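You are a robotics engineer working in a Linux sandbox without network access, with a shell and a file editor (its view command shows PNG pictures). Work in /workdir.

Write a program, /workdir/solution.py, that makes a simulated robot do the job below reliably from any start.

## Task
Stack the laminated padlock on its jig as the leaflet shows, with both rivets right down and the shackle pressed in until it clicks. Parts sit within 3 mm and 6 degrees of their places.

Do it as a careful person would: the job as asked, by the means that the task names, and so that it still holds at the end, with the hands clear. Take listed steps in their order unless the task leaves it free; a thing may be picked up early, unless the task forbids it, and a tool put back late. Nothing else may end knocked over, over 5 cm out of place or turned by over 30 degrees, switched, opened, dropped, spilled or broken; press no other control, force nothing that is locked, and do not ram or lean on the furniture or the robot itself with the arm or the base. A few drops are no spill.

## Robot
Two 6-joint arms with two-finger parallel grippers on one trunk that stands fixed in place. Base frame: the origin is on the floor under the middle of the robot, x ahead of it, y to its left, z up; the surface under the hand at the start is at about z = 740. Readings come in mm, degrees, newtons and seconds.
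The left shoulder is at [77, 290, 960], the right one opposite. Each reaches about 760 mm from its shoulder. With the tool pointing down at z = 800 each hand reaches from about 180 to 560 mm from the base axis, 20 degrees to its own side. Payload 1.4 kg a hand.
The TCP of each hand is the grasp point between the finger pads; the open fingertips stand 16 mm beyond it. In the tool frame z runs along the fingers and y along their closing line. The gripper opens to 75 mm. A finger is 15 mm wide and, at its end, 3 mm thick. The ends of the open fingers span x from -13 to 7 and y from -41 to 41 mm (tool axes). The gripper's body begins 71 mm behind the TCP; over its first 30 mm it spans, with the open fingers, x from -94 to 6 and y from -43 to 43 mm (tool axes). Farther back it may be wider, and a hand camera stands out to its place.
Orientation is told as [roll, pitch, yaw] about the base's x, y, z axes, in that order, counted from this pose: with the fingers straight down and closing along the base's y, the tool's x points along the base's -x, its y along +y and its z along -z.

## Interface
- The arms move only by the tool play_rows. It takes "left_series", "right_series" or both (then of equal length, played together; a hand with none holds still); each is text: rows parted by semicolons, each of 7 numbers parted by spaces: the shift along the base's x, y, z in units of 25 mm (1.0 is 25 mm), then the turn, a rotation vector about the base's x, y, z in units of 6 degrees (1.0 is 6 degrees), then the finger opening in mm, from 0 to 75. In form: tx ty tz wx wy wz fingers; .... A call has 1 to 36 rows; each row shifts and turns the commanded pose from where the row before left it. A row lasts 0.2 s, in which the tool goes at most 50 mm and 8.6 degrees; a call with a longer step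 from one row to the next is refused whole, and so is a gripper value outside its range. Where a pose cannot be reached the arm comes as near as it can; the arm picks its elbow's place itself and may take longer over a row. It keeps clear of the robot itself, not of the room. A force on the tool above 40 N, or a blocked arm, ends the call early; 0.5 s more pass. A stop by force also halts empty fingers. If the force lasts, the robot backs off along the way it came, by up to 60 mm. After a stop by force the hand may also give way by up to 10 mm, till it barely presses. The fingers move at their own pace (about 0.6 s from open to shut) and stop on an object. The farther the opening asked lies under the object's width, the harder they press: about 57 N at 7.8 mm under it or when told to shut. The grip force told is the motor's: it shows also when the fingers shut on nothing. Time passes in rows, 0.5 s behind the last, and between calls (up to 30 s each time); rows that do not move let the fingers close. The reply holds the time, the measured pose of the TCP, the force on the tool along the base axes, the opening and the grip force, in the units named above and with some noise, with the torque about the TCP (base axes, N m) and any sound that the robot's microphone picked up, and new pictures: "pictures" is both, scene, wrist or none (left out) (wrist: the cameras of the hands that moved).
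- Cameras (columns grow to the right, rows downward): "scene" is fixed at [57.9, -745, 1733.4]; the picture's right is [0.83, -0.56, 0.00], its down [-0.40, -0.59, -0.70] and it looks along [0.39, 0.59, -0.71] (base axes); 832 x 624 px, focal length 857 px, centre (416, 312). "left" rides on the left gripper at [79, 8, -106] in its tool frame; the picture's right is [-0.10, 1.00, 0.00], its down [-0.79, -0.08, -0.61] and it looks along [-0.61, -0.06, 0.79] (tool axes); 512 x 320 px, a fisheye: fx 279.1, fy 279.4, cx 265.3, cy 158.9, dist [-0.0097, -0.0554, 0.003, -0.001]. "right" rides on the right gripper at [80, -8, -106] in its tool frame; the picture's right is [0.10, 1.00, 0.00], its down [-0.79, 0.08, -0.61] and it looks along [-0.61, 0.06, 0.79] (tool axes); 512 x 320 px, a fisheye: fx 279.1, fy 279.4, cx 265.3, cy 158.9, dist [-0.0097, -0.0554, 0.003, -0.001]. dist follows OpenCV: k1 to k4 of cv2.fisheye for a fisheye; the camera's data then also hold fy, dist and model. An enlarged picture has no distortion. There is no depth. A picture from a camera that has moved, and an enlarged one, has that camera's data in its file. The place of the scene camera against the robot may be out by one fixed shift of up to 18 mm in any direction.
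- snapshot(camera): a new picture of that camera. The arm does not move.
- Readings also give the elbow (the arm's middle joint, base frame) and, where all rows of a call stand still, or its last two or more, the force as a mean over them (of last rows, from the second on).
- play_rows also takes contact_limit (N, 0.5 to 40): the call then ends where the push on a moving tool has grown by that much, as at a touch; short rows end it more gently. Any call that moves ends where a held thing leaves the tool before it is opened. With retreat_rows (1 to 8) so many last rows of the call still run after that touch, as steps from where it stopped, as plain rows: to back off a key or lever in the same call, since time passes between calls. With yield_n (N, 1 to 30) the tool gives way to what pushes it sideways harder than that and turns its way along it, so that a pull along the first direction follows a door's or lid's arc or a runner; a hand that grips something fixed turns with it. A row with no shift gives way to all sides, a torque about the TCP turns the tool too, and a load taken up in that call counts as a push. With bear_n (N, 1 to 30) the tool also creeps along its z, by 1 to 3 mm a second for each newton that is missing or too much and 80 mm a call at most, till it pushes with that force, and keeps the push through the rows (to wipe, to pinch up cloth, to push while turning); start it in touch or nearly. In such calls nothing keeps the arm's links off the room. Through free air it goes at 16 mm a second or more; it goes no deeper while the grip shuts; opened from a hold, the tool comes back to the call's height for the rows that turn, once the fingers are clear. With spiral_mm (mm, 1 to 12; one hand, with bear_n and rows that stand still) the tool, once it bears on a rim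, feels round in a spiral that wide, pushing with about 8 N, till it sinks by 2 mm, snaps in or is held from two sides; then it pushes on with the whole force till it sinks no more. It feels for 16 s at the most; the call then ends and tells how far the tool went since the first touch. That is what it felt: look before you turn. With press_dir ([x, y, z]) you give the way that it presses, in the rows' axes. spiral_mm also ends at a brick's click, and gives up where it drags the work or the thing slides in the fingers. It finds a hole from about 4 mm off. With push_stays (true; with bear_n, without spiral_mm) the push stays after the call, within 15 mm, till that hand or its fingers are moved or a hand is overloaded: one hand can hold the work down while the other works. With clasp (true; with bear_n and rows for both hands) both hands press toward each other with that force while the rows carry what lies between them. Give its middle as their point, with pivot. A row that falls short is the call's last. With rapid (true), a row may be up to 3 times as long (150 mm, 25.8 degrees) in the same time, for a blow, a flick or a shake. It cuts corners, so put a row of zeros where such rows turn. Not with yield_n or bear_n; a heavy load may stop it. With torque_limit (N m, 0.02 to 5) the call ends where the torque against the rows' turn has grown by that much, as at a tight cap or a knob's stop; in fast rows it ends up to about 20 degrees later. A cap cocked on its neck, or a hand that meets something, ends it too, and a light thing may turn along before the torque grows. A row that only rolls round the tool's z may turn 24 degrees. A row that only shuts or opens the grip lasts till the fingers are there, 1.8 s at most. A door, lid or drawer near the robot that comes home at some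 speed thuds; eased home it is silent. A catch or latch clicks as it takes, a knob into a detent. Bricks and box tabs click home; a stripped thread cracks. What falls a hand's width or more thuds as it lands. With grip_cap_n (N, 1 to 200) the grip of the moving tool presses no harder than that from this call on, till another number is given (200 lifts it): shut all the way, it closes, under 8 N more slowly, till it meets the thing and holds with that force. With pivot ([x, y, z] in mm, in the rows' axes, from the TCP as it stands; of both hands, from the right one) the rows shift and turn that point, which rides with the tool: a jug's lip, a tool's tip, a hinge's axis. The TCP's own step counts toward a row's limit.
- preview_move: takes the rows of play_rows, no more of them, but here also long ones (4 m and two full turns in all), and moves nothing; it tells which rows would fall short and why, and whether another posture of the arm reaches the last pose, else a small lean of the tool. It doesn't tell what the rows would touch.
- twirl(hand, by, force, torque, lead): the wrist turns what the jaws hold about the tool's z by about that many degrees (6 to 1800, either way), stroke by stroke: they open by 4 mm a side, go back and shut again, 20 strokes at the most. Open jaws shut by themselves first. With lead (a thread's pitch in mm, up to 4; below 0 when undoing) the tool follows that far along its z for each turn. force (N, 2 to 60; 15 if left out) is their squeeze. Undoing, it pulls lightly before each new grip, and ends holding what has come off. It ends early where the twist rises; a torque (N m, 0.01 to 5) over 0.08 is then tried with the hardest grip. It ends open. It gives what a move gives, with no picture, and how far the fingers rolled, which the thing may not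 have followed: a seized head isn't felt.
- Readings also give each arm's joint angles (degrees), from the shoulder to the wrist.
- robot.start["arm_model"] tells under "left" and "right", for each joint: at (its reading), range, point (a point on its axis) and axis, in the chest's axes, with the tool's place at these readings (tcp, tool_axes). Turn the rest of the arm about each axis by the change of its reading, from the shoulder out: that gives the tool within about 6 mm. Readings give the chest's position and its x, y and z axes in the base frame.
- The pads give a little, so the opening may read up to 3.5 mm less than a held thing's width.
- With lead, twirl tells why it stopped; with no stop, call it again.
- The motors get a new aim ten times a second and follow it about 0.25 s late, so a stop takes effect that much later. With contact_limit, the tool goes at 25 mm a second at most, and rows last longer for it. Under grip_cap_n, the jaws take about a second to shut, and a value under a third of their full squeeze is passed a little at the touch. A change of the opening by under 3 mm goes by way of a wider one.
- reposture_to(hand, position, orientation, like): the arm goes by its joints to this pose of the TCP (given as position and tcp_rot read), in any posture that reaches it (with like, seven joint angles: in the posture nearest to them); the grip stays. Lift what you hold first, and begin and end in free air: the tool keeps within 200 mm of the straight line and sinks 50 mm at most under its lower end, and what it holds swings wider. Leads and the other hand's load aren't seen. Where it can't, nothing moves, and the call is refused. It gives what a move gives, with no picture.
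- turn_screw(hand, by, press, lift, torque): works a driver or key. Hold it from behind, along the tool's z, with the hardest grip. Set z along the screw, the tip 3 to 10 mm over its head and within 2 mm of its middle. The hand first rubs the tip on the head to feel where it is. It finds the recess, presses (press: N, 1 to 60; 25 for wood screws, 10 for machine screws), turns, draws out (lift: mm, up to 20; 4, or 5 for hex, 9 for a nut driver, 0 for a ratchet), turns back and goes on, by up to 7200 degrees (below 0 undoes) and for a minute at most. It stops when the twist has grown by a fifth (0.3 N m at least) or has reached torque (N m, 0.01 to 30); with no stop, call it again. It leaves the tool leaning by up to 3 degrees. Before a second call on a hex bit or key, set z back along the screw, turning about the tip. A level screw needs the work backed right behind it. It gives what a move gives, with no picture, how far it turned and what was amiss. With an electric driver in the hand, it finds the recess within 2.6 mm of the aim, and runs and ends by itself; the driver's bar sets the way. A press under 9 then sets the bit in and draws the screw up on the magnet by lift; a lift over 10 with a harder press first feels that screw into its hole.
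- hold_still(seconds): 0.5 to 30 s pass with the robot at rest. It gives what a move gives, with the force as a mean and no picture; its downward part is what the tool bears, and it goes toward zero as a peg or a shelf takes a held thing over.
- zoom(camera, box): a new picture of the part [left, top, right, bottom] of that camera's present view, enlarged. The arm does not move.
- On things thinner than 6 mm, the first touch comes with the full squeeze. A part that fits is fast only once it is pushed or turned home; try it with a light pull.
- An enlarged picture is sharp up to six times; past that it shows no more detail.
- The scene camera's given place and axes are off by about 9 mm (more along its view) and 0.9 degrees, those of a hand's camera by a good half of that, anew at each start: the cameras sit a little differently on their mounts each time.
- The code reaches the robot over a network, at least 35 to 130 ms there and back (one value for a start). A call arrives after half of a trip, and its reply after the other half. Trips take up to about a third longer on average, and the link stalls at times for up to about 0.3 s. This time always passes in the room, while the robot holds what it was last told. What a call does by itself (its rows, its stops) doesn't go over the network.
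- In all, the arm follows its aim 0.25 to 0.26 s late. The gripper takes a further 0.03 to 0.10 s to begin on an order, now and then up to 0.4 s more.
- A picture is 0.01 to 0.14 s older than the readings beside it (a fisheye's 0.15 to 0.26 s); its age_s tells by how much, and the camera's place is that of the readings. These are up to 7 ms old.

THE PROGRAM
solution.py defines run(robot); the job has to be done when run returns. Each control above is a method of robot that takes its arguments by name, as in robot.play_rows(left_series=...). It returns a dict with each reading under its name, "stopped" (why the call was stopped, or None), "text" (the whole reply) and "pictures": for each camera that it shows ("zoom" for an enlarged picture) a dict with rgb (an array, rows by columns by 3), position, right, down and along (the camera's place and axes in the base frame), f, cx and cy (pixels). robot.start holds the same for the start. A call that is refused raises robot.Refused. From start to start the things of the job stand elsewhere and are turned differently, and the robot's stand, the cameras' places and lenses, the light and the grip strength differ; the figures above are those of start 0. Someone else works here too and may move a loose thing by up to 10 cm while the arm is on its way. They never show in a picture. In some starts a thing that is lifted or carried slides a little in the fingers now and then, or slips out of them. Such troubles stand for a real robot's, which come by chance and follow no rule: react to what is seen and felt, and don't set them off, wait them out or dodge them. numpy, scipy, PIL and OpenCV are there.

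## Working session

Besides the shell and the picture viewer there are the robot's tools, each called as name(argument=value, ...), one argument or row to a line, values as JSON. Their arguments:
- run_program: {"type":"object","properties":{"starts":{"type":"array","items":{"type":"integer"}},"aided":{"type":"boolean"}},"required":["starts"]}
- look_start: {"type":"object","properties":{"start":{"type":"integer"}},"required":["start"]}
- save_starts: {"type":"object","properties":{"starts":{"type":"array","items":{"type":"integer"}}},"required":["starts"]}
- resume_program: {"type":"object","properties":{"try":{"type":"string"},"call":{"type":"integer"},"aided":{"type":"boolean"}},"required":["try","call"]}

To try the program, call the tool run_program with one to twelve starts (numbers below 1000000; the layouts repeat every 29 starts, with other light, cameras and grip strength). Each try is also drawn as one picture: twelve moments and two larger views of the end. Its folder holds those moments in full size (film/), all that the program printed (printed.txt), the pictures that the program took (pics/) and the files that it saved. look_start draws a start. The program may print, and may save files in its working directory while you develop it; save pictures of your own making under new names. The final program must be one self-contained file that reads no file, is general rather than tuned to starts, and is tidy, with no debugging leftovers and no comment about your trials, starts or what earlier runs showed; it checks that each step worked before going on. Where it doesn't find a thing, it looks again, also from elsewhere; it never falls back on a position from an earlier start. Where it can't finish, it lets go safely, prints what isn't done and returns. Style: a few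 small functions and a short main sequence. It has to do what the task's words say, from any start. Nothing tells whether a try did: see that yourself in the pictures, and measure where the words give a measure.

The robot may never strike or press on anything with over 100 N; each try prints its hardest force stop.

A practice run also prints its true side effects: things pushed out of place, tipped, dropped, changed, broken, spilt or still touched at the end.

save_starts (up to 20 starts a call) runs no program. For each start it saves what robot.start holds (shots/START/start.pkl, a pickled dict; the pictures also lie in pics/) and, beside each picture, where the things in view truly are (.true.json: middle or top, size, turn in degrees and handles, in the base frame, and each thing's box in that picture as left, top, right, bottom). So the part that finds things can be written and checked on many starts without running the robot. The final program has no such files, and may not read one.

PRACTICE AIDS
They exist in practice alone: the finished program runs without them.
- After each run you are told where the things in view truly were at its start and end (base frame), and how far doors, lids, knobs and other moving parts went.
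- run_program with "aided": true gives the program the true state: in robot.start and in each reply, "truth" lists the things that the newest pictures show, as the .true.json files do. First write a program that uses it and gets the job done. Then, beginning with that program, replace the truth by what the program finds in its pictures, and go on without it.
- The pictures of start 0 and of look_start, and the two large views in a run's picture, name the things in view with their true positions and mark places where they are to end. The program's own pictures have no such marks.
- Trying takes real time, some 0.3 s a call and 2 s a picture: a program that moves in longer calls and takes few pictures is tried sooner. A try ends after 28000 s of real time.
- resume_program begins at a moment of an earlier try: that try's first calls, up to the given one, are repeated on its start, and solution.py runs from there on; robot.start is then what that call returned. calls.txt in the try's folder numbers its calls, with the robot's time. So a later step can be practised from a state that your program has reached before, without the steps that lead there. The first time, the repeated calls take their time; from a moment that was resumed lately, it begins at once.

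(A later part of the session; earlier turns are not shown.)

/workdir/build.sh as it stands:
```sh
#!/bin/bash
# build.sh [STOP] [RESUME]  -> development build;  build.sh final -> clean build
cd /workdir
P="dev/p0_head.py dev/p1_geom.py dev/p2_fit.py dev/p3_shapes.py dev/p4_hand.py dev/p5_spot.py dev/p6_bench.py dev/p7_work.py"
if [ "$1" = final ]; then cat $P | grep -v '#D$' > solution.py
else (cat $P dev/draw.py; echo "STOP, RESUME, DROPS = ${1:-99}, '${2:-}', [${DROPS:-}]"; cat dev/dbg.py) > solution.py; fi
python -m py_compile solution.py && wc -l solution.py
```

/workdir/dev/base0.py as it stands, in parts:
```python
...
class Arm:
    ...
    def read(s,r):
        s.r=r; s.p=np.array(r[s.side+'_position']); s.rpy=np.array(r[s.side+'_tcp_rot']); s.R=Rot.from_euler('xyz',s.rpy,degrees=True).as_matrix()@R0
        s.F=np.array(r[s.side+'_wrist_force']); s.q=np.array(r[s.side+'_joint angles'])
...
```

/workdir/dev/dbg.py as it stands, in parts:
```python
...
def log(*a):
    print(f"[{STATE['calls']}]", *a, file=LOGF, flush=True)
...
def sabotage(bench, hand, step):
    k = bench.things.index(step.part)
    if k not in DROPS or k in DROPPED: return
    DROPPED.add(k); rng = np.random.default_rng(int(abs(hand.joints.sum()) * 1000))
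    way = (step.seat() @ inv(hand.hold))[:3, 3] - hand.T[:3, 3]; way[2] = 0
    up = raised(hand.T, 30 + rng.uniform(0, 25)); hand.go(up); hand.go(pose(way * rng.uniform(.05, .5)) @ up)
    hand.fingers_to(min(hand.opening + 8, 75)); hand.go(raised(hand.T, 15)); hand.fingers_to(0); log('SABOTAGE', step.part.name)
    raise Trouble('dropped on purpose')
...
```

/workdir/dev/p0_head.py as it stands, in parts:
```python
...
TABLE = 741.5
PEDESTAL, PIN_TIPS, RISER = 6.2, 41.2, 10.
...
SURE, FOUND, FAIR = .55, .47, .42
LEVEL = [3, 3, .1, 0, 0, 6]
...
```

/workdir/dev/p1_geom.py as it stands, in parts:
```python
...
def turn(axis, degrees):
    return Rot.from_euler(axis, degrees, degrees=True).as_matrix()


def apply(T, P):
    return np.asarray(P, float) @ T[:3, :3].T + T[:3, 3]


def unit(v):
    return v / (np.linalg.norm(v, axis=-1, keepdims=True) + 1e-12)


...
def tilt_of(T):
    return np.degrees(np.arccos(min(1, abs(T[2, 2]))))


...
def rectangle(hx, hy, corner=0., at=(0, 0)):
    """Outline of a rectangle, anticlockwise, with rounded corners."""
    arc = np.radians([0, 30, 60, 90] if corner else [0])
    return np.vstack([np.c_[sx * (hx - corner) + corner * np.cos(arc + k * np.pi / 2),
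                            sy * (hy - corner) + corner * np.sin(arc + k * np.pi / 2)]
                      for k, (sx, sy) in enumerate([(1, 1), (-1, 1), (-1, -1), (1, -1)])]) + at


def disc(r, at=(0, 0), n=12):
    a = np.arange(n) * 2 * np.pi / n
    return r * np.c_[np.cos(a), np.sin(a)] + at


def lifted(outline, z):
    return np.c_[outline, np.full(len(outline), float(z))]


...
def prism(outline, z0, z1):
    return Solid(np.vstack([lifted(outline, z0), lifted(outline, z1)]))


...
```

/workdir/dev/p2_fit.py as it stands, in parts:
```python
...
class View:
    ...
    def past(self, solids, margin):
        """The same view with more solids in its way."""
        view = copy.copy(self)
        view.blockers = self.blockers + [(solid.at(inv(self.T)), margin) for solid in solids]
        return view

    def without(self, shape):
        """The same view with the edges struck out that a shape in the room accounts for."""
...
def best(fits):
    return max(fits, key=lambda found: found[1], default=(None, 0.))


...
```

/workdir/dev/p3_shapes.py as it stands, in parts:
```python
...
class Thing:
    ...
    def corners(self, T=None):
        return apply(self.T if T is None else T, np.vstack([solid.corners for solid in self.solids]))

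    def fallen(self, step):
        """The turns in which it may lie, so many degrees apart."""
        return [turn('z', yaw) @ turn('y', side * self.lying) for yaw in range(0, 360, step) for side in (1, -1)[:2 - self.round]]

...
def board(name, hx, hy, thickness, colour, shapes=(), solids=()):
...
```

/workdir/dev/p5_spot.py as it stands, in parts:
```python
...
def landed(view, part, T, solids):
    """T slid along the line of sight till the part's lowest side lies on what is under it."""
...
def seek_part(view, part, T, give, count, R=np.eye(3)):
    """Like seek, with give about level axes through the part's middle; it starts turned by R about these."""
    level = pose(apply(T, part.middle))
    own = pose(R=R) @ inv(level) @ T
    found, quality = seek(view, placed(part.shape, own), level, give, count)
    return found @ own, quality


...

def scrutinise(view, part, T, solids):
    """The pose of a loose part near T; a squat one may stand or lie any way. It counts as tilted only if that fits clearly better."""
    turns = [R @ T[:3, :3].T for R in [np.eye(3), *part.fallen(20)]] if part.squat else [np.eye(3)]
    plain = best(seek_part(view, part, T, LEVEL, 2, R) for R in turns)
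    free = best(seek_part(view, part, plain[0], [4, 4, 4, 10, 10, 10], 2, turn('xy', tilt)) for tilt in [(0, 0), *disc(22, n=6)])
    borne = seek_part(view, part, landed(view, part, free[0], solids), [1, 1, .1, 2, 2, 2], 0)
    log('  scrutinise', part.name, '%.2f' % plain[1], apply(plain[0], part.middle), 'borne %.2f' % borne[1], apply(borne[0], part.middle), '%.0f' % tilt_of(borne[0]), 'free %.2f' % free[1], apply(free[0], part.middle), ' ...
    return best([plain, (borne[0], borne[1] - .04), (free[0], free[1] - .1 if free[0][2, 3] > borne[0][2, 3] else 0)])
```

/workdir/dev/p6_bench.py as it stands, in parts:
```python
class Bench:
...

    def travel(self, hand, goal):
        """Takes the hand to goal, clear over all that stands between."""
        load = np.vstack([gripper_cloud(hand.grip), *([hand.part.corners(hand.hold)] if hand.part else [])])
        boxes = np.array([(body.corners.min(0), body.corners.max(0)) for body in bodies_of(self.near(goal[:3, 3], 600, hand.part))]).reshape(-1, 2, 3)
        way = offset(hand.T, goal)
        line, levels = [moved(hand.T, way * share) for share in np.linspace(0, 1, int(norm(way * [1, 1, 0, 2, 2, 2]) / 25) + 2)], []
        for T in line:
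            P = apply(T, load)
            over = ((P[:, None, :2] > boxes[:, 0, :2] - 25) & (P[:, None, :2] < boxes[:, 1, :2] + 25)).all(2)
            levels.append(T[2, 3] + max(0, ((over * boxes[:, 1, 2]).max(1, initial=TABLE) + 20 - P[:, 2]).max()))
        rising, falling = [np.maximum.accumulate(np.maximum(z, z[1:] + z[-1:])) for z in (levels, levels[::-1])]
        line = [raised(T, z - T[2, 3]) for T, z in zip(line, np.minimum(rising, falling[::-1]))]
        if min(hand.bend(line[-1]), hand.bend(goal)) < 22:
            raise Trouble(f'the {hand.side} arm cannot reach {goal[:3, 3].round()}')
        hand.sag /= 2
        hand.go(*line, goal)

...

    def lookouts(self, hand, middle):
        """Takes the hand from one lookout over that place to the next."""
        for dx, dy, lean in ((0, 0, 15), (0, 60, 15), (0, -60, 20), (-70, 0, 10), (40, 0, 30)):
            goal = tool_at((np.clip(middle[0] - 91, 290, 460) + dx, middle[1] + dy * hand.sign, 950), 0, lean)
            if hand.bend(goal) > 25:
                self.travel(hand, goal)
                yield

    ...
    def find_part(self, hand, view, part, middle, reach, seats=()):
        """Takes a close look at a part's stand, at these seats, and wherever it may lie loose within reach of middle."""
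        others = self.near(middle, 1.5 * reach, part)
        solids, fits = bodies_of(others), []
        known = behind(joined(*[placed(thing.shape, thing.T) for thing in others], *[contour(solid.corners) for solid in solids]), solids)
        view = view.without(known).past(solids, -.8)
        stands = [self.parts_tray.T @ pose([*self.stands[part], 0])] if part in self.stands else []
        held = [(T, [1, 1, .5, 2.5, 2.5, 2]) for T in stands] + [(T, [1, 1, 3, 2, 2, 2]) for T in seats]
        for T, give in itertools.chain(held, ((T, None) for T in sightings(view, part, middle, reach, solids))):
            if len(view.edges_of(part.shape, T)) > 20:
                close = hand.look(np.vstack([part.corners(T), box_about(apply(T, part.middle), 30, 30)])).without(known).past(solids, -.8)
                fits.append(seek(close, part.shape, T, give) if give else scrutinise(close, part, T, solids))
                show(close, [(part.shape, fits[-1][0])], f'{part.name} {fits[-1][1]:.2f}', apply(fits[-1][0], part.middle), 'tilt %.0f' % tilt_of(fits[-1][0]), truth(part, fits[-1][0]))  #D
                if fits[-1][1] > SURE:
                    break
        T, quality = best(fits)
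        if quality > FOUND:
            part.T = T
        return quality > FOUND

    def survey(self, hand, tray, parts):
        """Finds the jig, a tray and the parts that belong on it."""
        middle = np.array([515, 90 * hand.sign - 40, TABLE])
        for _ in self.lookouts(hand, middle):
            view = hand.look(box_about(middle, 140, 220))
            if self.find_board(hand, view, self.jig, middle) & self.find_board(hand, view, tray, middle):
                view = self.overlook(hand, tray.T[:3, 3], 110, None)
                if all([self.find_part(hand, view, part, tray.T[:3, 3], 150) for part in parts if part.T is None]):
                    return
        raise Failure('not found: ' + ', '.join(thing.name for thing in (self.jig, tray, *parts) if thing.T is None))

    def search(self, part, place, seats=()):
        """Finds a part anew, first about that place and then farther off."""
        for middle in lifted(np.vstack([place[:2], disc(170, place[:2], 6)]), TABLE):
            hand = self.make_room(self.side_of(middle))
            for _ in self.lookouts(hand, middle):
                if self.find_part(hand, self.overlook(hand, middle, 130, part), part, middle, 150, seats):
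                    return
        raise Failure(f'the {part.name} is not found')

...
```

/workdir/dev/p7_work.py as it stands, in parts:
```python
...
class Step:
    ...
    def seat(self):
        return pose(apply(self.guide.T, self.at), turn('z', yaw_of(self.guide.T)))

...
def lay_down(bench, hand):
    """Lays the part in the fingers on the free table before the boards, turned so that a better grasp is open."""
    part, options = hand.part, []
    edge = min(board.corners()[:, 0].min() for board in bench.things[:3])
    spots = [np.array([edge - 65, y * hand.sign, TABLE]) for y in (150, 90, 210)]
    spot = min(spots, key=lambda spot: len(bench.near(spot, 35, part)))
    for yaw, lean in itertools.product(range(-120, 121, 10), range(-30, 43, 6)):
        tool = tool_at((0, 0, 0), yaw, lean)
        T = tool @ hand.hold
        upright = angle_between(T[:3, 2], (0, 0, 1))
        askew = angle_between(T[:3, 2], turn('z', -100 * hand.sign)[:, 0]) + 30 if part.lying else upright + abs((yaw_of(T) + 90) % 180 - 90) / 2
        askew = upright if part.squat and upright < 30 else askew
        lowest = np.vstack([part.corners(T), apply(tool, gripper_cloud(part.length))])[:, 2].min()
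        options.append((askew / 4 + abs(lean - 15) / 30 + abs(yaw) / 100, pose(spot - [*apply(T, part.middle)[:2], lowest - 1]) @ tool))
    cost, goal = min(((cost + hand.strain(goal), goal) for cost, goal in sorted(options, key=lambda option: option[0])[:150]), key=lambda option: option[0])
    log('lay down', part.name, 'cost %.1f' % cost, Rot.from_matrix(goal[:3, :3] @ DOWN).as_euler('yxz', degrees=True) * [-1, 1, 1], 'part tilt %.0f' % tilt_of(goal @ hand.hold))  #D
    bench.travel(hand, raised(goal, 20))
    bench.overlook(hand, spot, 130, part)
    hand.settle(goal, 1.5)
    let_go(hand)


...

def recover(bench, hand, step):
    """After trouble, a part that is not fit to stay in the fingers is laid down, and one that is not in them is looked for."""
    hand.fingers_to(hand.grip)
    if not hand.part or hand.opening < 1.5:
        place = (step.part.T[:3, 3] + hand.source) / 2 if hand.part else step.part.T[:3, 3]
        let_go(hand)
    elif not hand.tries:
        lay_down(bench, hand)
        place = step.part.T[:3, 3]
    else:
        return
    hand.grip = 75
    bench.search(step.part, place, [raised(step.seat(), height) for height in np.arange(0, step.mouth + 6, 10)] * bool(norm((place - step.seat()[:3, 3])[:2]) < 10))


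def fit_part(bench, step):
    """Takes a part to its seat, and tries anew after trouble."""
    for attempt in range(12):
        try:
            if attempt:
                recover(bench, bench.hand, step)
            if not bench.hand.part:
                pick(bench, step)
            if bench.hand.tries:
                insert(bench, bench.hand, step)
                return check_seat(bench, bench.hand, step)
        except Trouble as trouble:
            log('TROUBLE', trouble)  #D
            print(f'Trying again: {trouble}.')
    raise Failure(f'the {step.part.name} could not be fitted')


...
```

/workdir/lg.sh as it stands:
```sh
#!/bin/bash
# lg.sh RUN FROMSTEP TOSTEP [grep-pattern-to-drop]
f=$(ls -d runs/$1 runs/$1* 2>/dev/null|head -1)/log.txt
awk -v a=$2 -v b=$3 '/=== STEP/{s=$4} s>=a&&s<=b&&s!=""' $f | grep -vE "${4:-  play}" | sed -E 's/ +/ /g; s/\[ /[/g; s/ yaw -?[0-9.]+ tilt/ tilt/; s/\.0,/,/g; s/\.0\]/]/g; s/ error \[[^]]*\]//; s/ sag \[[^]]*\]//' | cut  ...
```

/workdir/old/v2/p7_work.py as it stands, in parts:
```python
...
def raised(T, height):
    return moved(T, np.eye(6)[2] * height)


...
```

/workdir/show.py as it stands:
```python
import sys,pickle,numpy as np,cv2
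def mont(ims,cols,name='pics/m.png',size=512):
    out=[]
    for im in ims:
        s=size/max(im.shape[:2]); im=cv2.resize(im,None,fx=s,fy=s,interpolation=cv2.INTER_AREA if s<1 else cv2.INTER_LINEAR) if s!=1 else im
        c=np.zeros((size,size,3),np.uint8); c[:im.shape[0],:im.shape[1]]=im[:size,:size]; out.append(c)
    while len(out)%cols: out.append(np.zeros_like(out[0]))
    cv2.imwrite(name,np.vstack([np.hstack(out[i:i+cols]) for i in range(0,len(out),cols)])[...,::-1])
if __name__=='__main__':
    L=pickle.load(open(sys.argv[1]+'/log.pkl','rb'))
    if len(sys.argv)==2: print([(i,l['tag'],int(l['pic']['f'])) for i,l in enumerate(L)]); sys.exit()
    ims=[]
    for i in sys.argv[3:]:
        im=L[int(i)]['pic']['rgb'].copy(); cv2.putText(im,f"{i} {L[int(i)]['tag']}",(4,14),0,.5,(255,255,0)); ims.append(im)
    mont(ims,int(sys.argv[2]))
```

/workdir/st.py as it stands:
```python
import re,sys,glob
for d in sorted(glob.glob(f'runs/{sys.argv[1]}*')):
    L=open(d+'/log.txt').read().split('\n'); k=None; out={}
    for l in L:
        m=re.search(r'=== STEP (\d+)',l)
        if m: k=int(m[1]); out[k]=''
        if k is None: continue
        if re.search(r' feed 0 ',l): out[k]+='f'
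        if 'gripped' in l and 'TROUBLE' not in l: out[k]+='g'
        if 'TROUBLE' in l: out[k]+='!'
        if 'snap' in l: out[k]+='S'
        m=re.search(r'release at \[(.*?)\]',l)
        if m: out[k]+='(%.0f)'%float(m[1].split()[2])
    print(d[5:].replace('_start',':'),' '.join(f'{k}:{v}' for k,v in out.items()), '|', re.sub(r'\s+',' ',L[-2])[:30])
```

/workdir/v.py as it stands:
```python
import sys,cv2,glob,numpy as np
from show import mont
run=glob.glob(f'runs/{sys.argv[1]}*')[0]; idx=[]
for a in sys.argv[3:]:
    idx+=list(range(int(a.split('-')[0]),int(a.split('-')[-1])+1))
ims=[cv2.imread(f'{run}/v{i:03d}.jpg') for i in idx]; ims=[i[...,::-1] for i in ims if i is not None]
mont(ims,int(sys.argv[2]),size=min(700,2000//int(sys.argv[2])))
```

```bash
cd /workdir && python - <<'E'
p='dev/p5_spot.py'; s=open(p).read()
old=s[s.index('def scrutinise'):]
new='''def scrutinise(view, part, T, solids):
    """The pose of a loose part near T; a squat one may stand or lie any way. It counts as tilted only if that fits clearly better."""
    def fitted(T, give, count, R=np.eye(3)):
        T, quality = seek_part(view, part, T, give, count, R)
        edge_on = not part.lying and abs(unit(view.T[:3, 3] - T[:3, 3]) @ T[:3, 2]) < .3
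        return T, 0 if edge_on else quality

    turns = [R @ T[:3, :3].T for R in [np.eye(3), *part.fallen(20)]] if part.squat else [np.eye(3)]
    plain = best(fitted(T, LEVEL, 2, R) for R in turns)
    tilts = [(0, 0, 0), *lifted(disc(22, n=6), 0)]
    if plain[1] < SURE and not part.lying:
        tilts += [tilt for yaw in (-25, 0, 25) for tilt in [*lifted(disc(20, n=5), yaw), *lifted(disc(40, n=8), yaw)]]
    free = best(fitted(plain[0], [4, 4, 4, 10, 10, 10], 2, turn('zxy', np.roll(tilt, 1))) for tilt in tilts)
    borne = fitted(landed(view, part, free[0], solids), [1, 1, .1, 2, 2, 2], 0)
    log('  scrutinise', part.name, '%.2f' % plain[1], apply(plain[0], part.middle), 'borne %.2f' % borne[1], apply(borne[0], part.middle), '%.0f' % tilt_of(borne[0]), 'free %.2f' % free[1], apply(free[0], part.middle), '%.0f' % tilt_of(free[0]))  #D
    return best([plain, (borne[0], borne[1] - .04), (free[0], free[1] - .1 if free[0][2, 3] > borne[0][2, 3] else 0)])
'''
s=s.replace(old,new); open(p,'w').write(s)
p='dev/p6_bench.py'; s=open(p).read()
s=s.replace('''        for dx, dy, lean in ((0, 0, 15), (0, 60, 15), (0, -60, 20), (-70, 0, 10), (40, 0, 30)):
''','''        for dx, dy, lean in np.roll([(0, 0, 15), (0, 60, 15), (0, -60, 20), (-70, 0, 10), (40, 0, 15)], -first, 0):
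''').replace("def lookouts(self, hand, middle):","def lookouts(self, hand, middle, first=0):")
s=s.replace('''    def travel(self''','''    def depth(self):
        """From where to where the boards stand ahead of the robot."""
        ahead = np.vstack([board.corners() for board in self.things[:3] if board.T is not None])[:, 0]
        return ahead.min(), ahead.max()

    def travel(self''')
s=s.replace('''        view = view.without(known).past(solids, -.8)
''','''        screens = [*solids, prism(rectangle(500, 900, at=(self.depth()[1] + 530, 0)), 0, TABLE + 100)]
        view = view.without(known).past(screens, -.8)
''').replace("30, 30)])).without(known).past(solids, -.8)","30, 30)])).without(known).past(screens, -.8)")
s=s.replace("                if fits[-1][1] > SURE:","                if fits[-1][1] > SURE + .1 * (give is None):")
s=s.replace('''    def search(self, part, place, seats=()):''','''    def search(self, part, place, seats, first):''').replace("for _ in self.lookouts(hand, middle):\n                if self.find_part","for _ in self.lookouts(hand, middle, first):\n                if self.find_part")
open(p,'w').write(s)
p='dev/p7_work.py'; s=open(p).read()
s=s.replace('''    edge = min(board.corners()[:, 0].min() for board in bench.things[:3])
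    spots = [np.array([edge - 65,''','''    spots = [np.array([bench.depth()[0] - 65,''')
s=s.replace('''def recover(bench, hand, step):''','''def recover(bench, hand, step, attempt):''').replace("recover(bench, bench.hand, step)","recover(bench, bench.hand, step, attempt)")
s=s.replace('''    bench.search(step.part, place, [raised(step.seat(), height) for height in np.arange(0, step.mouth + 6, 10)] * bool(norm((place - step.seat()[:3, 3])[:2]) < 10))
''','''    seats = [raised(step.seat(), height) for height in np.arange(0, step.mouth + 6, 10)]
    bench.search(step.part, place, seats if norm((step.part.T - step.seat())[:2, 3]) < 25 else [], attempt - 1)
''')
open(p,'w').write(s)
p='dev/dbg.py'; s=open(p).read()
s=s.replace("rng.uniform(.05, .5)","rng.uniform(.1, .95)").replace("up = raised(hand.T, 30 + rng.uniform(0, 25))","up = raised(hand.T, max(30, PIN_TIPS + 765 - step.part.corners()[:, 2].min()) + rng.uniform(0, 15))")
open(p,'w').write(s)
E
cat t14.py; DROPS=3,4,5,6,7,8,13 ./build.sh 8
```

```text
# old search pictures: lying rivet / cylinder
from lib import *
LOG[0]=True; ims=[]
for run in ('019_start13','020_start23'):
    W=[w for w in watches(run) if w['name']=='search']
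    b,h,p,f=restore(run,W[0]); mid=np.r_[p.T[:2,3],TABLE]
    for k in range(2):
        h.play([h.aim]) if 0 else h.note(f.play_rows()); t=time.time()
        v=b.overlook(h,mid,130,p); real=h.look; h.look=lambda pts:v; SHOWN.clear()
        print(b.find_part(h,v,p,mid,150),'%.1fs'%(time.time()-t)); h.look=real
        ims.append(draw(v,[it for s in SHOWN for it in s[1]]))
mont(ims,2,size=700)
others=b.near(mid,200,p); solids=bodies_of(others)
known = behind(joined(*[placed(thing.shape, thing.T) for thing in others], *[contour(solid.corners) for solid in solids]), solids)
w=v.without(known); ims[-1]=(w.rgb*(.4+.6*w.free[...,None])).astype(np.uint8); mont([ims[0],ims[-1]],2,size=700)
1380 solution.py
```

run_program(
  starts=[1,3,6,8,10,11],
  aided=true,
)

```text
start 1: the program ran to its end; ended at 851 s after 614 calls; force stops 0; side effects: none; picture: runs/023_start1/film.png
truly, at the start (base frame, mm): keyhole plate middle [462.0, 70.0, 760.0], turned -90.0 degrees; core plate middle [465.0, 165.0, 760.0], turned -93.0 degrees; core plate middle [588.0, 75.0, 760.0], turned -86.0 degrees; core plate middle [526.0, 166.0, 760.0], turned -90.0 degrees; latch plate middle [590.0, 166.0, 760.0], turned -90.0 degrees; shackle plate middle [525.0, 64.0, 760.0], turned -89.0 degrees; lock cylinder middle [510.0, -208.0, 758.0], turned -99.0 degrees; locking bar middle [513.0, -165.0, 750.0], turned -88.0 degrees; rivet middle [476.0, -255.0, 765.0], turned -90.0 degrees; rivet middle [524.0, -255.0, 765.0], turned -90.0 degrees; shackle middle [562.0, -184.0, 780.0], turned -90.0 degrees; lock case middle [458.0, -384.0, 761.0], turned -86.0 degrees; dead bolt middle [536.0, -374.0, 757.0], turned -90.0 degrees; cover plate middle [608.0,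 -384.0, 759.0], turned -90.0 degrees; bolt keep middle [536.0, -458.0, 758.0], turned -90.0 degrees
truly, at the end (base frame, mm): keyhole plate middle [506.0, -47.0, 758.0], turned -90.0 degrees; core plate middle [506.0, -48.0, 763.0], turned -90.0 degrees; core plate middle [506.0, -47.0, 773.0], turned -90.0 degrees; core plate middle [506.0, -48.0, 768.0], turned 90.0 degrees; latch plate middle [506.0, -47.0, 779.0], turned -90.0 degrees; shackle plate middle [550.0, 56.0, 756.0], turned -90.0 degrees; lock cylinder middle [505.0, -47.0, 771.0], turned -101.0 degrees; locking bar middle [502.0, -118.0, 742.0], turned 90.0 degrees; rivet middle [476.0, -255.0, 765.0], turned -90.0 degrees; rivet middle [524.0, -255.0, 765.0], turned -90.0 degrees; shackle middle [562.0, -184.0, 780.0], turned -90.0 degrees; padlock leaflet middle [741.0, -89.0, 873.0], turned -93.0 degrees; lock case middle [458.0, -384.0, 761.0], turned -86.0 degrees; dead bolt middle [536.0, -374.0, 757.0], turned -90.0 degrees; cover plate middle [608.0, -384.0, 759.0], turned -90.0 degrees; bolt keep middle [536.0, -458.0, 758.0], turned -90.0 degrees
Trying again: dropped on purpose.
Trying again: dropped on purpose.
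Trying again: dropped on purpose.
Trying again: the core plate is not seen where it was.
Trying again: the left arm was stopped (stopped in row 9 (left hand): the held thing left the tool; the commanded pose is now the measured one).
Trying again: dropped on purpose.
Trying again: dropped on purpose.
Trying again: dropped on purpose.
Trying again: the right arm was stopped (None).
Trying again: the right arm was stopped (None).
Trying again: the right arm was stopped (None).
Trying again: the right arm was stopped (None).
Trying again: the right arm was stopped (None).
Trying again: the right arm was stopped (None).
Trying again: the right arm was stopped (None).
Trying again: the right arm was stopped (None).
Trying again: the right arm was stopped (None).
Trying again: the right arm was stopped (None).
Stopped: the locking bar could not be fitted. Not fitted: locking bar, shackle plate, rivet, rivet, shackle
The right hand stays where it is: the right arm was stopped (None).

start 3: the program ran to its end; ended at 948 s after 701 calls; force stops 0; side effects: none; picture: runs/023_start3/film.png
truly, at the start (base frame, mm): keyhole plate middle [462.0, 70.0, 760.0], turned -90.0 degrees; core plate middle [462.0, 166.0, 760.0], turned -90.0 degrees; core plate middle [590.0, 70.0, 760.0], turned -90.0 degrees; core plate middle [523.0, 172.0, 760.0], turned -91.0 degrees; latch plate middle [590.0, 172.0, 760.0], turned -89.0 degrees; shackle plate middle [526.0, 70.0, 760.0], turned -90.0 degrees; lock cylinder middle [495.0, -168.0, 758.0], turned -80.0 degrees; locking bar middle [497.0, -213.0, 750.0], turned -100.0 degrees; rivet middle [476.0, -255.0, 765.0], turned -90.0 degrees; rivet middle [524.0, -255.0, 765.0], turned -90.0 degrees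; shackle middle [562.0, -184.0, 780.0], turned -90.0 degrees; lock case middle [458.0, -384.0, 761.0], turned -86.0 degrees; dead bolt middle [536.0, -374.0, 757.0], turned -90.0 degrees; bolt keep middle [536.0, -458.0, 758.0], turned -90.0 degrees; cover plate middle [608.0, -384.0, 759.0], turned -90.0 degrees
truly, at the end (base frame, mm): keyhole plate middle [506.0, -47.0, 758.0], turned -90.0 degrees; core plate middle [506.0, -47.0, 763.0], turned -90.0 degrees; core plate middle [356.0, 158.0, 742.0], turned -94.0 degrees; core plate middle [506.0, -47.0, 768.0], turned 90.0 degrees; latch plate middle [590.0, 172.0, 760.0], turned -89.0 degrees; shackle plate middle [526.0, 70.0, 760.0], turned -90.0 degrees; lock cylinder middle [506.0, -47.0, 771.0], turned -71.0 degrees; locking bar middle [497.0, -213.0, 750.0], turned -100.0 degrees; rivet middle [476.0, -255.0, 765.0], turned -90.0 degrees; rivet middle [524.0, -255.0, 765.0], turned -90.0 degrees; shackle middle [562.0, -184.0, 780.0], turned -90.0 degrees; lock case middle [458.0, -384.0, 761.0], turned -86.0 degrees; dead bolt middle [536.0, -374.0, 757.0], turned -90.0 degrees; bolt keep middle [536.0, -458.0, 758.0], turned -90.0 degrees; cover plate middle [608.0, -384.0, 759.0], turned -90.0 degrees
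Trying again: dropped on purpose.
Trying again: dropped on purpose.
Trying again: the core plate was not gripped.
Trying again: dropped on purpose.
Trying again: the left arm was stopped (None).
Trying again: the left arm cannot reach [504.00 -50.00 834.00].
Trying again: the core plate was not gripped.
Trying again: the core plate was not gripped.
Trying again: the core plate was not gripped.
Trying again: the core plate was not gripped.
Trying again: the core plate was not gripped.
Trying again: the core plate was not gripped.
Trying again: the core plate was not gripped.
Trying again: the core plate was not gripped.
Trying again: the core plate was not gripped.
Trying again: the core plate is not seen where it was.
Stopped: the core plate could not be fitted. Not fitted: core plate, latch plate, locking bar, shackle plate, rivet, rivet, shackle

start 6: the program ran to its end; ended at 3071 s after 1062 calls; force stops 0; side effects: none; picture: runs/023_start6/film.png
truly, at the start (base frame, mm): keyhole plate middle [464.0, 85.0, 760.0], turned -94.0 degrees; core plate middle [462.0, 166.0, 760.0], turned -90.0 degrees; core plate middle [590.0, 70.0, 760.0], turned -90.0 degrees; core plate middle [526.0, 166.0, 760.0], turned -90.0 degrees; latch plate middle [590.0, 166.0, 760.0], turned -90.0 degrees; shackle plate middle [525.0, 86.0, 760.0], turned -92.0 degrees; lock cylinder middle [531.0, -191.0, 758.0], turned -119.0 degrees; locking bar middle [574.0, -247.0, 750.0], turned -95.0 degrees; rivet middle [524.0, -255.0, 765.0], turned -90.0 degrees; shackle middle [562.0, -184.0, 780.0], turned -90.0 degrees; lock case middle [458.0, -384.0, 761.0], turned -86.0 degrees; dead bolt middle [536.0, -374.0, 757.0], turned -90.0 degrees; cover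 plate middle [608.0, -384.0, 759.0], turned -90.0 degrees; bolt keep middle [536.0, -458.0, 758.0], turned -90.0 degrees
truly, at the end (base frame, mm): keyhole plate middle [506.0, -47.0, 758.0], turned -90.0 degrees; core plate middle [487.0, 31.0, 766.0], turned -111.0 degrees; core plate middle [590.0, 70.0, 760.0], turned -90.0 degrees; core plate middle [526.0, 166.0, 760.0], turned -90.0 degrees; latch plate middle [590.0, 166.0, 760.0], turned -90.0 degrees; shackle plate middle [525.0, 86.0, 760.0], turned -92.0 degrees; lock cylinder middle [531.0, -191.0, 758.0], turned -119.0 degrees; locking bar middle [574.0, -247.0, 750.0], turned -95.0 degrees; rivet middle [476.0, -255.0, 765.0], turned -90.0 degrees; rivet middle [524.0, -255.0, 765.0], turned -90.0 degrees; shackle middle [562.0, -184.0, 780.0], turned -90.0 degrees; lock case middle [458.0, -384.0, 761.0], turned -86.0 degrees; dead bolt middle [536.0, -374.0, 757.0], turned -90.0 degrees; bolt keep middle [536.0, -458.0, 758.0], turned -90.0 degrees; cover plate middle [608.0, -384.0, 759.0], turned -90.0 degrees
Trying again: dropped on purpose.
Trying again: dropped on purpose.
Trying again: the core plate is not seen where it was.
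Trying again: the core plate is not seen where it was.
Trying again: the core plate is not seen where it was.
Trying again: the core plate is not seen where it was.
Trying again: the core plate is not seen where it was.
Trying again: the core plate is not seen where it was.
Trying again: the core plate is not seen where it was.
Trying again: the core plate cannot be gripped where it is.
Trying again: the core plate is not seen where it was.
Trying again: the core plate is not seen where it was.
Trying again: the core plate is not seen where it was.
Stopped: the core plate could not be fitted. Not fitted: core plate, lock cylinder, core plate, core plate, latch plate, locking bar, shackle plate, rivet, rivet, shackle

start 8: the program ran to its end; ended at 1200 s after 744 calls; force stops 0; side effects: none; picture: runs/023_start8/film.png
truly, at the start (base frame, mm): keyhole plate middle [462.0, 70.0, 760.0], turned -90.0 degrees; core plate middle [462.0, 166.0, 760.0], turned -90.0 degrees; core plate middle [590.0, 70.0, 760.0], turned -90.0 degrees; core plate middle [526.0, 166.0, 760.0], turned -90.0 degrees; latch plate middle [590.0, 166.0, 760.0], turned -90.0 degrees; shackle plate middle [526.0, 70.0, 760.0], turned -90.0 degrees; lock cylinder middle [516.0, -198.0, 758.0], turned -110.0 degrees; locking bar middle [473.0, -164.0, 750.0], turned -83.0 degrees; rivet middle [476.0, -255.0, 765.0], turned -90.0 degrees; rivet middle [524.0, -255.0, 765.0], turned -90.0 degrees; shackle middle [562.0, -184.0, 780.0], turned -90.0 degrees; lock case middle [458.0, -384.0, 761.0], turned -86.0 degrees; dead bolt middle [536.0, -374.0, 757.0], turned -90.0 degrees
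truly, at the end (base frame, mm): keyhole plate middle [506.0, -47.0, 758.0], turned -90.0 degrees; core plate middle [506.0, -47.0, 763.0], turned 90.0 degrees; core plate middle [506.0, -47.0, 773.0], turned 90.0 degrees; core plate middle [506.0, -47.0, 768.0], turned -90.0 degrees; latch plate middle [506.0, -47.0, 778.0], turned -90.0 degrees; shackle plate middle [518.0, 4.0, 765.0], turned -93.0 degrees; lock cylinder middle [506.0, -47.0, 771.0], turned -116.0 degrees; locking bar middle [505.0, -47.0, 778.0], turned -90.0 degrees; rivet middle [476.0, -255.0, 765.0], turned -90.0 degrees; rivet middle [524.0, -255.0, 765.0], turned -90.0 degrees; shackle middle [562.0, -184.0, 780.0], turned -90.0 degrees; lock case middle [458.0, -384.0, 761.0], turned -86.0 degrees; dead bolt middle [536.0, -374.0, 757.0], turned -90.0 degrees; bolt keep middle [536.0, -458.0, 758.0], turned -90.0 degrees; cover plate middle [608.0, -384.0, 759.0], turned -90.0 degrees
Trying again: dropped on purpose.
Trying again: dropped on purpose.
Trying again: dropped on purpose.
Trying again: dropped on purpose.
Trying again: dropped on purpose.
Trying again: dropped on purpose.
Trying again: dropped on purpose.
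Stopped: the shackle plate is not found. Not fitted: shackle plate, rivet, rivet, shackle

start 10: the program ran to its end; ended at 681 s after 424 calls; force stops 0; side effects: none; picture: runs/023_start10/film.png
truly, at the start (base frame, mm): keyhole plate middle [462.0, 70.0, 760.0], turned -90.0 degrees; core plate middle [462.0, 166.0, 760.0], turned -90.0 degrees; core plate middle [590.0, 70.0, 760.0], turned -90.0 degrees; core plate middle [523.0, 164.0, 760.0], turned -84.0 degrees; latch plate middle [590.0, 166.0, 760.0], turned -90.0 degrees; shackle plate middle [526.0, 70.0, 760.0], turned -90.0 degrees; lock cylinder middle [516.0, -168.0, 758.0], turned -61.0 degrees; locking bar middle [476.0, -207.0, 760.0], turned -90.0 degrees; rivet middle [476.0, -255.0, 765.0], turned -90.0 degrees; rivet middle [524.0, -255.0, 765.0], turned -90.0 degrees; shackle middle [562.0, -184.0, 780.0], turned -90.0 degrees; lock case middle [458.0, -384.0, 761.0], turned -86.0 degrees; dead bolt middle [536.0, -374.0, 757.0], turned -90.0 degrees; cover plate middle [608.0, -384.0, 759.0], turned -90.0 degrees; bolt keep middle [536.0, -458.0, 758.0], turned -90.0 degrees
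truly, at the end (base frame, mm): keyhole plate middle [506.0, -47.0, 758.0], turned -90.0 degrees; core plate middle [506.0, -47.0, 768.0], turned -90.0 degrees; core plate middle [548.0, 40.0, 761.0], turned -129.0 degrees; core plate middle [506.0, -47.0, 763.0], turned -90.0 degrees; latch plate middle [590.0, 166.0, 760.0], turned -90.0 degrees; shackle plate middle [527.0, 70.0, 760.0], turned -84.0 degrees; lock cylinder middle [505.0, -47.0, 771.0], turned -59.0 degrees; locking bar middle [476.0, -207.0, 760.0], turned -90.0 degrees; rivet middle [476.0, -255.0, 765.0], turned -90.0 degrees; rivet middle [524.0, -255.0, 765.0], turned -90.0 degrees; shackle middle [562.0, -184.0, 780.0], turned -90.0 degrees; lock case middle [458.0, -384.0, 761.0], turned -86.0 degrees; dead bolt middle [536.0, -374.0, 757.0], turned -90.0 degrees; bolt keep middle [536.0, -458.0, 758.0], turned -90.0 degrees; cover plate middle [608.0, -384.0, 759.0], turned -90.0 degrees
Trying again: dropped on purpose.
Trying again: the left arm was stopped (stopped in row 4 (left hand): the held thing left the tool; the commanded pose is now the measured one).
Trying again: dropped on purpose.
Trying again: dropped on purpose.
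Stopped: the core plate is not found. Not fitted: core plate, latch plate, locking bar, shackle plate, rivet, rivet, shackle

start 11: the program ran to its end; ended at 1338 s after 938 calls; force stops 0; side effects: none; picture: runs/023_start11/film.png
truly, at the start (base frame, mm): keyhole plate middle [461.0, 61.0, 760.0], turned -93.0 degrees; core plate middle [464.0, 153.0, 760.0], turned -86.0 degrees; core plate middle [590.0, 70.0, 760.0], turned -90.0 degrees; core plate middle [525.0, 162.0, 760.0], turned -87.0 degrees; latch plate middle [587.0, 155.0, 760.0], turned -90.0 degrees; shackle plate middle [526.0, 70.0, 760.0], turned -90.0 degrees; lock cylinder middle [514.0, -159.0, 758.0], turned -91.0 degrees; locking bar middle [521.0, -207.0, 750.0], turned -84.0 degrees; rivet middle [476.0, -255.0, 765.0], turned -90.0 degrees; rivet middle [524.0, -255.0, 765.0], turned -90.0 degrees; shackle middle [562.0, -184.0, 780.0], turned -90.0 degrees; lock case middle [458.0, -384.0, 761.0], turned -86.0 degrees; dead bolt middle [536.0, -374.0, 757.0], turned -90.0 degrees; bolt keep middle [536.0, -458.0, 758.0], turned -90.0 degrees; cover plate middle [608.0, -384.0, 759.0], turned -90.0 degrees
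truly, at the end (base frame, mm): keyhole plate middle [505.0, -47.0, 758.0], turned -90.0 degrees; core plate middle [506.0, -47.0, 763.0], turned -90.0 degrees; core plate middle [506.0, -47.0, 773.0], turned -90.0 degrees; core plate middle [506.0, -47.0, 768.0], turned -90.0 degrees; latch plate middle [506.0, -47.0, 778.0], turned -90.0 degrees; shackle plate middle [506.0, -47.0, 783.0], turned -90.0 degrees; locking bar middle [506.0, -46.0, 778.0], turned 91.0 degrees; rivet middle [476.0, -255.0, 765.0], turned -90.0 degrees; rivet middle [524.0, -255.0, 765.0], turned -90.0 degrees; shackle middle [562.0, -184.0, 780.0], turned -90.0 degrees; lock case middle [458.0, -384.0, 761.0], turned -86.0 degrees; dead bolt middle [536.0, -374.0, 757.0], turned -90.0 degrees; bolt keep middle [536.0, -458.0, 758.0], turned -90.0 degrees; padlock leaflet middle [803.0, -89.0, 873.0], turned -85.0 degrees; cover plate middle [608.0, -384.0, 759.0], turned -90.0 degrees
Trying again: dropped on purpose.
Trying again: dropped on purpose.
Trying again: dropped on purpose.
Trying again: the core plate was not gripped.
Trying again: dropped on purpose.
Trying again: dropped on purpose.
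Trying again: the latch plate is not seen where it was.
Trying again: the latch plate is not seen where it was.
Trying again: dropped on purpose.
Trying again: the shackle plate is not seen where it was.
Trying again: the right arm was stopped (None).
Trying again: the shackle plate is not right down.
```

```bash
cd /workdir; python st.py 023; ./lg.sh 023_start1 6 6 ' settle| locate|overlook|feed|sightings' | tail -n +10 | head -42
```

```text
023:1 0:g!gf(-0) 1:g!gff(4) 2:gf(0) 3:g!!g!gf(3) 4:g!gf(0) 5:g!gf(5) 6:g!g!!!!!!!!!! | [614] END cpu 257
023:10 0:g!gf(2) 1:g!gff(3) 2:gf(-0) 3:g!ggf(-0) 4:g! | [424] END cpu 258
023:11 0:g!ggf(-0) 1:g!ggf(-0) 2:gf(1) 3:g!g!gf(2) 4:g!gf(-0) 5:g!!!gf(3) 6:g!ggf(-0) 7:!g!f(2)!gff(3) | [938] END cpu 392
023:3 0:g!gf(-0) 1:g!g!gf(0) 2:gf(-1) 3:g!gf(2) 4:g!!g!g!g!g!g!g!g!g!g!! | [701] END cpu 291
023:6 0:g!gf(2) 1:g!!!!!!!!!!!! | [1062] END cpu 2358
023:8 0:g!gf(2) 1:g!ggf(1) 2:gf(-0) 3:g!gff(1) 4:g!gf(-0) 5:g!ggf(2) 6:g!gfff(1) 7:g! | [744] END cpu 487
[538] PIC 169 locking bar at [8.85 -117.21 -2.75 0.08 -1.88 2.25] TRUE [513, -165, 750] tilt 0 z [748, 753]
[539] play r 2 read-aim [4.91 -1.01 9.29 0.80 -0.68 -0.02] F [0.40 0.20 1.20] open 34.1 
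[540] play r 2 read-aim [4.68 -0.44 8.82 0.64 -0.64 0.05] F [-0.40 0.10 1.10] open 34.1 
[541] play r 2 read-aim [5.14 -0.37 9.20 0.66 -0.77 0.08] F [0.10 0.20 -0.10] open 34.1 
[542] play r 2 read-aim [4.61 -0.36 8.57 0.65 -0.68 0.09] F [-0.20 0.10 0.70] open 34.1 
[543] play r 2 read-aim [3.38 -0.51 7.09 0.55 -0.52 0.07] F [0.00 0.40 1.20] open 34.1 
[544] refit locking bar 0.77 [0.06 -0.03 0.01 0.00 -0.03 0.15] 0.77 [-0.20 -0.06 0.22 0.46 -0.05 0.72]
[544] PIC 170 locking bar at [8.90 -117.23 -2.75 0.09 -1.91 2.39] TRUE [513, -165, 750] tilt 0 z [748, 753]
[545] play r 2 read-aim [3.06 -0.92 5.66 0.35 -0.38 -0.23] F [-0.50 0.00 0.20] open 34.1 
[546] play r 2 read-aim [3.66 -0.99 5.63 0.40 -0.48 -0.24] F [-0.80 -0.10 1.10] open 34.1 
[547] play r 2 read-aim [3.22 -1.03 5.23 0.42 -0.38 -0.26] F [0.20 -0.30 2.60] open 34.1 
[548] play r 2 read-aim [2.71 -1.03 4.88 0.39 -0.28 -0.27] F [-0.90 -0.30 0.30] open 34.1 
[549] play r 2 read-aim [2.75 -0.99 4.92 0.40 -0.30 -0.30] F [-0.30 -0.50 1.20] open 34.1 
[550] refit locking bar 0.77 [-0.00 -0.01 0.01 0.01 -0.02 0.02] 0.77 [-0.27 -0.03 0.22 0.47 0.01 0.56]
[550] PIC 171 locking bar at [8.90 -117.24 -2.74 0.10 -1.93 2.41] TRUE [513, -165, 750] tilt 0 z [748, 753]
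[551] play r 2 read-aim [2.15 -1.35 3.87 0.34 -0.13 -0.10] F [0.00 -0.10 0.10] open 34.1 
[552] play r 2 read-aim [3.26 -0.90 5.95 0.07 -0.44 0.12] F [1.60 -1.70 1.80] open 34.1 
[553] play r 2 read-aim [3.26 -1.45 5.62 0.05 -0.48 0.08] F [1.40 -0.30 1.70] open 34.1 
[554] play r 2 read-aim [3.30 -1.56 5.72 0.14 -0.49 0.12] F [0.70 -0.30 0.60] open 34.1 
[555] play r 2 read-aim [3.30 -1.36 5.91 0.15 -0.47 0.14] F [0.60 0.50 1.10] open 34.1 
[556] play r 3 read-aim [3.30 -1.06 5.91 0.24 -0.46 0.07] F [0.50 -0.20 1.20] open 21.7 
[556] gripped 21.7 [-0.95 -1.03 -0.54 0.06 2.21 0.08]
[557] play r 4 read-aim [-1.44 -1.07 -4.47 -0.06 0.40 0.08] F [2.50 0.30 -2.30] open 21.7 
[558] play r 5 read-aim [-1.66 -1.85 3.08 0.39 -0.33 0.29] F [-2.10 -0.90 -0.40] open 21.7 
[559] play r 3 read-aim [-1.36 -2.15 3.08 0.30 -0.44 0.06] F [-3.20 -1.20 0.40] open 29.7 
[560] play r 2 read-aim [-3.14 -3.07 -8.69 -0.23 0.69 0.04] F [1.30 0.70 -0.80] open 29.7 
[561] play r 3 read-aim [-4.64 -3.27 -8.09 -0.34 1.09 0.01] F [0.20 -0.60 -0.50] open 0.1 
[561] SABOTAGE locking bar
[561] TROUBLE dropped on purpose
[562] play r 3 read-aim [-4.54 -3.27 -7.99 -0.33 0.99 0.01] F [-0.70 0.40 -2.10] open 0.1 
[563] play r 3 read-aim [-0.62 -0.60 0.03 0.10 -0.05 0.14] F [3.30 1.60 -0.10] open 0.1 
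[564] play r 3 read-aim [-0.82 -0.70 -0.17 0.10 0.05 0.14] F [-0.40 0.60 0.00] open 10.1 
[565] play r 5 read-aim [-2.39 -1.94 -7.15 -0.32 0.79 0.01] F [-0.30 -0.70 -0.20] open 10.1 
[566] play r 10 read-aim [0.20 0.60 1.30 -0.07 0.06 0.21] F [0.90 1.10 0.30] open 74.9 
[568] scrutinise locking bar 0.34 [505.36 -138.54 743.65] borne 0.70 [501.55 -138.62 749.20] 31 free 0.71 [503.60 -138.49 746.23] 30
[568] PIC 173 locking bar 0.66 [501.55 -138.62 749.20] tilt 31 TRUE [504, -113, 748] tilt 150 z [740, 756]
[568] plan locking bar right rough cost 20.9 own lean 46 tool [15.00 -0.57 -90.69] open 24.9 foot -0.3
[569] play r 30 read-aim [1.25 0.09 5.66 -0.49 -0.50 0.43] F [-2.50 -1.20 0.10] open 24.6 
[571] refit locking bar 0.60 [-0.07 0.78 -0.01 -0.08 -0.01 0.50] 0.63 [-0.06 0.21 -0.70 -0.60 -0.04 0.08]
[571] PIC 175 locking bar at [-1.89 -63.96 -3.25 30.69 0.16 0.94] TRUE [504, -113, 748] tilt 150 z [740, 756]
[572] play r 3 read-aim [1.00 -1.64 4.65 -0.53 -0.16 0.11] F [-3.70 -2.10 -0.40] open 24.6 
[573] play r 3 read-aim [-3.62 -2.24 -6.34 -0.84 0.98 0.03] F [3.40 0.60 -0.60] open 24.6 
```

```bash
cd /workdir && grep -A22 '^\[573\]' runs/023_start1/log.txt | sed -E 's/ +/ /g' | cut -c1-150 | tail -n +2; python v.py 023_start1 4 173-178 | head
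```

```text
[573] settle 2 [-0.05 -0.02 -0.73 -0.30 0.07 -0.11] sag [-0.00 -0.12 0.20 -0.20 -0.07 0.02]
[574] locate 0.45 doubt 2.0 [ 0.43 -2.11 -1.04 0.09 0.24 -0.34] twist -0.035
[574] refit locking bar 0.53 [-0.37 -0.14 0.00 0.00 0.01 -0.79] 0.62 [-0.22 -1.39 -1.36 -0.42 -0.01 -0.72]
[574] PIC 176 locking bar at [ -2.06 -65.37 -4.62 30.27 -0.04 0.24] TRUE [504.0, -113.0, 748.0] yaw 90.0 tilt 150 z [740.0, 756.0]
[575] play r 4 read-aim [ 3.76 -1.26 10.32 0.25 -0.75 0.12] F [-0.60 0.30 1.20] open 24.6 
[576] play r 2 read-aim [ 4.18 -2.02 10.21 -0.21 -0.71 0.01] F [-0.30 -1.00 1.10] open 24.6 
[577] play r 2 read-aim [ 4.35 -1.77 9.95 -0.10 -0.89 -0.15] F [-0.10 -0.10 0.80] open 24.6 
[578] play r 2 read-aim [ 3.61 -1.59 9.05 -0.18 -0.93 -0.16] F [-0.70 -0.90 1.60] open 24.6 
[579] play r 2 read-aim [ 3.69 -1.39 5.63 -0.14 -0.75 -0.07] F [ 1.40 0.80 -1.10] open 24.6 
[579] settle 4 [ 1.37 -0.58 -0.25 -0.10 -0.16 0.01] sag [ 0.05 0.19 0.16 -0.20 -0.15 0.04]
[580] locate 0.47 doubt 1.8 [-1.44 -0.50 1.50 0.15 0.37 -0.67] twist -0.035
[580] refit locking bar 0.58 [-0.39 0.37 -0.01 -0.00 -0.00 -0.19] 0.62 [-0.37 -0.29 -0.43 0.66 0.01 -0.40]
[580] PIC 177 locking bar at [ -2.45 -65.01 -4.63 30.27 -0.10 0.06] TRUE [504.0, -113.0, 748.0] yaw 90.0 tilt 150 z [740.0, 756.0]
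[581] play r 2 read-aim [ 3.08 -1.88 4.14 0.10 -0.49 -0.54] F [ 0.90 0.20 -0.30] open 24.6 
[582] play r 2 read-aim [ 3.45 -1.35 2.78 0.09 -0.70 -0.51] F [-1.20 0.00 0.10] open 24.6 
[583] play r 2 read-aim [ 3.40 -1.40 5.37 -0.04 -0.40 -0.40] F [-2.80 -1.40 1.60] open 24.6 
[584] play r 2 read-aim [ 2.98 -0.95 5.58 -0.01 -0.40 -0.19] F [-2.00 -1.20 1.30] open 24.6 
[585] play r 3 read-aim [-1.55 -2.53 -3.26 -0.44 0.60 -0.22] F [ 0.40 0.30 -1.50] open 24.6 
[585] settle 4 [ 0.24 -0.54 0.27 -0.14 0.60 -0.18] sag [ 0.05 0.02 0.23 -0.20 -0.14 -0.04]
[586] locate 0.44 doubt 1.3 [ 1.27 0.91 -0.89 0.18 -0.11 0.08] twist -0.035
[586] refit locking bar 0.55 [-0.40 -0.01 -0.00 -0.00 0.01 0.05] 0.54 [-1.10 -2.27 0.21 8.45 0.06 -0.08]
[586] PIC 178 locking bar at [ -2.85 -65.02 -4.63 30.27 -0.08 0.10] TRUE [504.0, -113.0, 748.0] yaw 90.0 tilt 150 z [740.0, 756.0]
[587] play r 2 read-aim [-0.10 -1.37 -3.62 -0.23 0.14 -0.12] F [ 2.10 2.20 -0.90] open 24.6 
```

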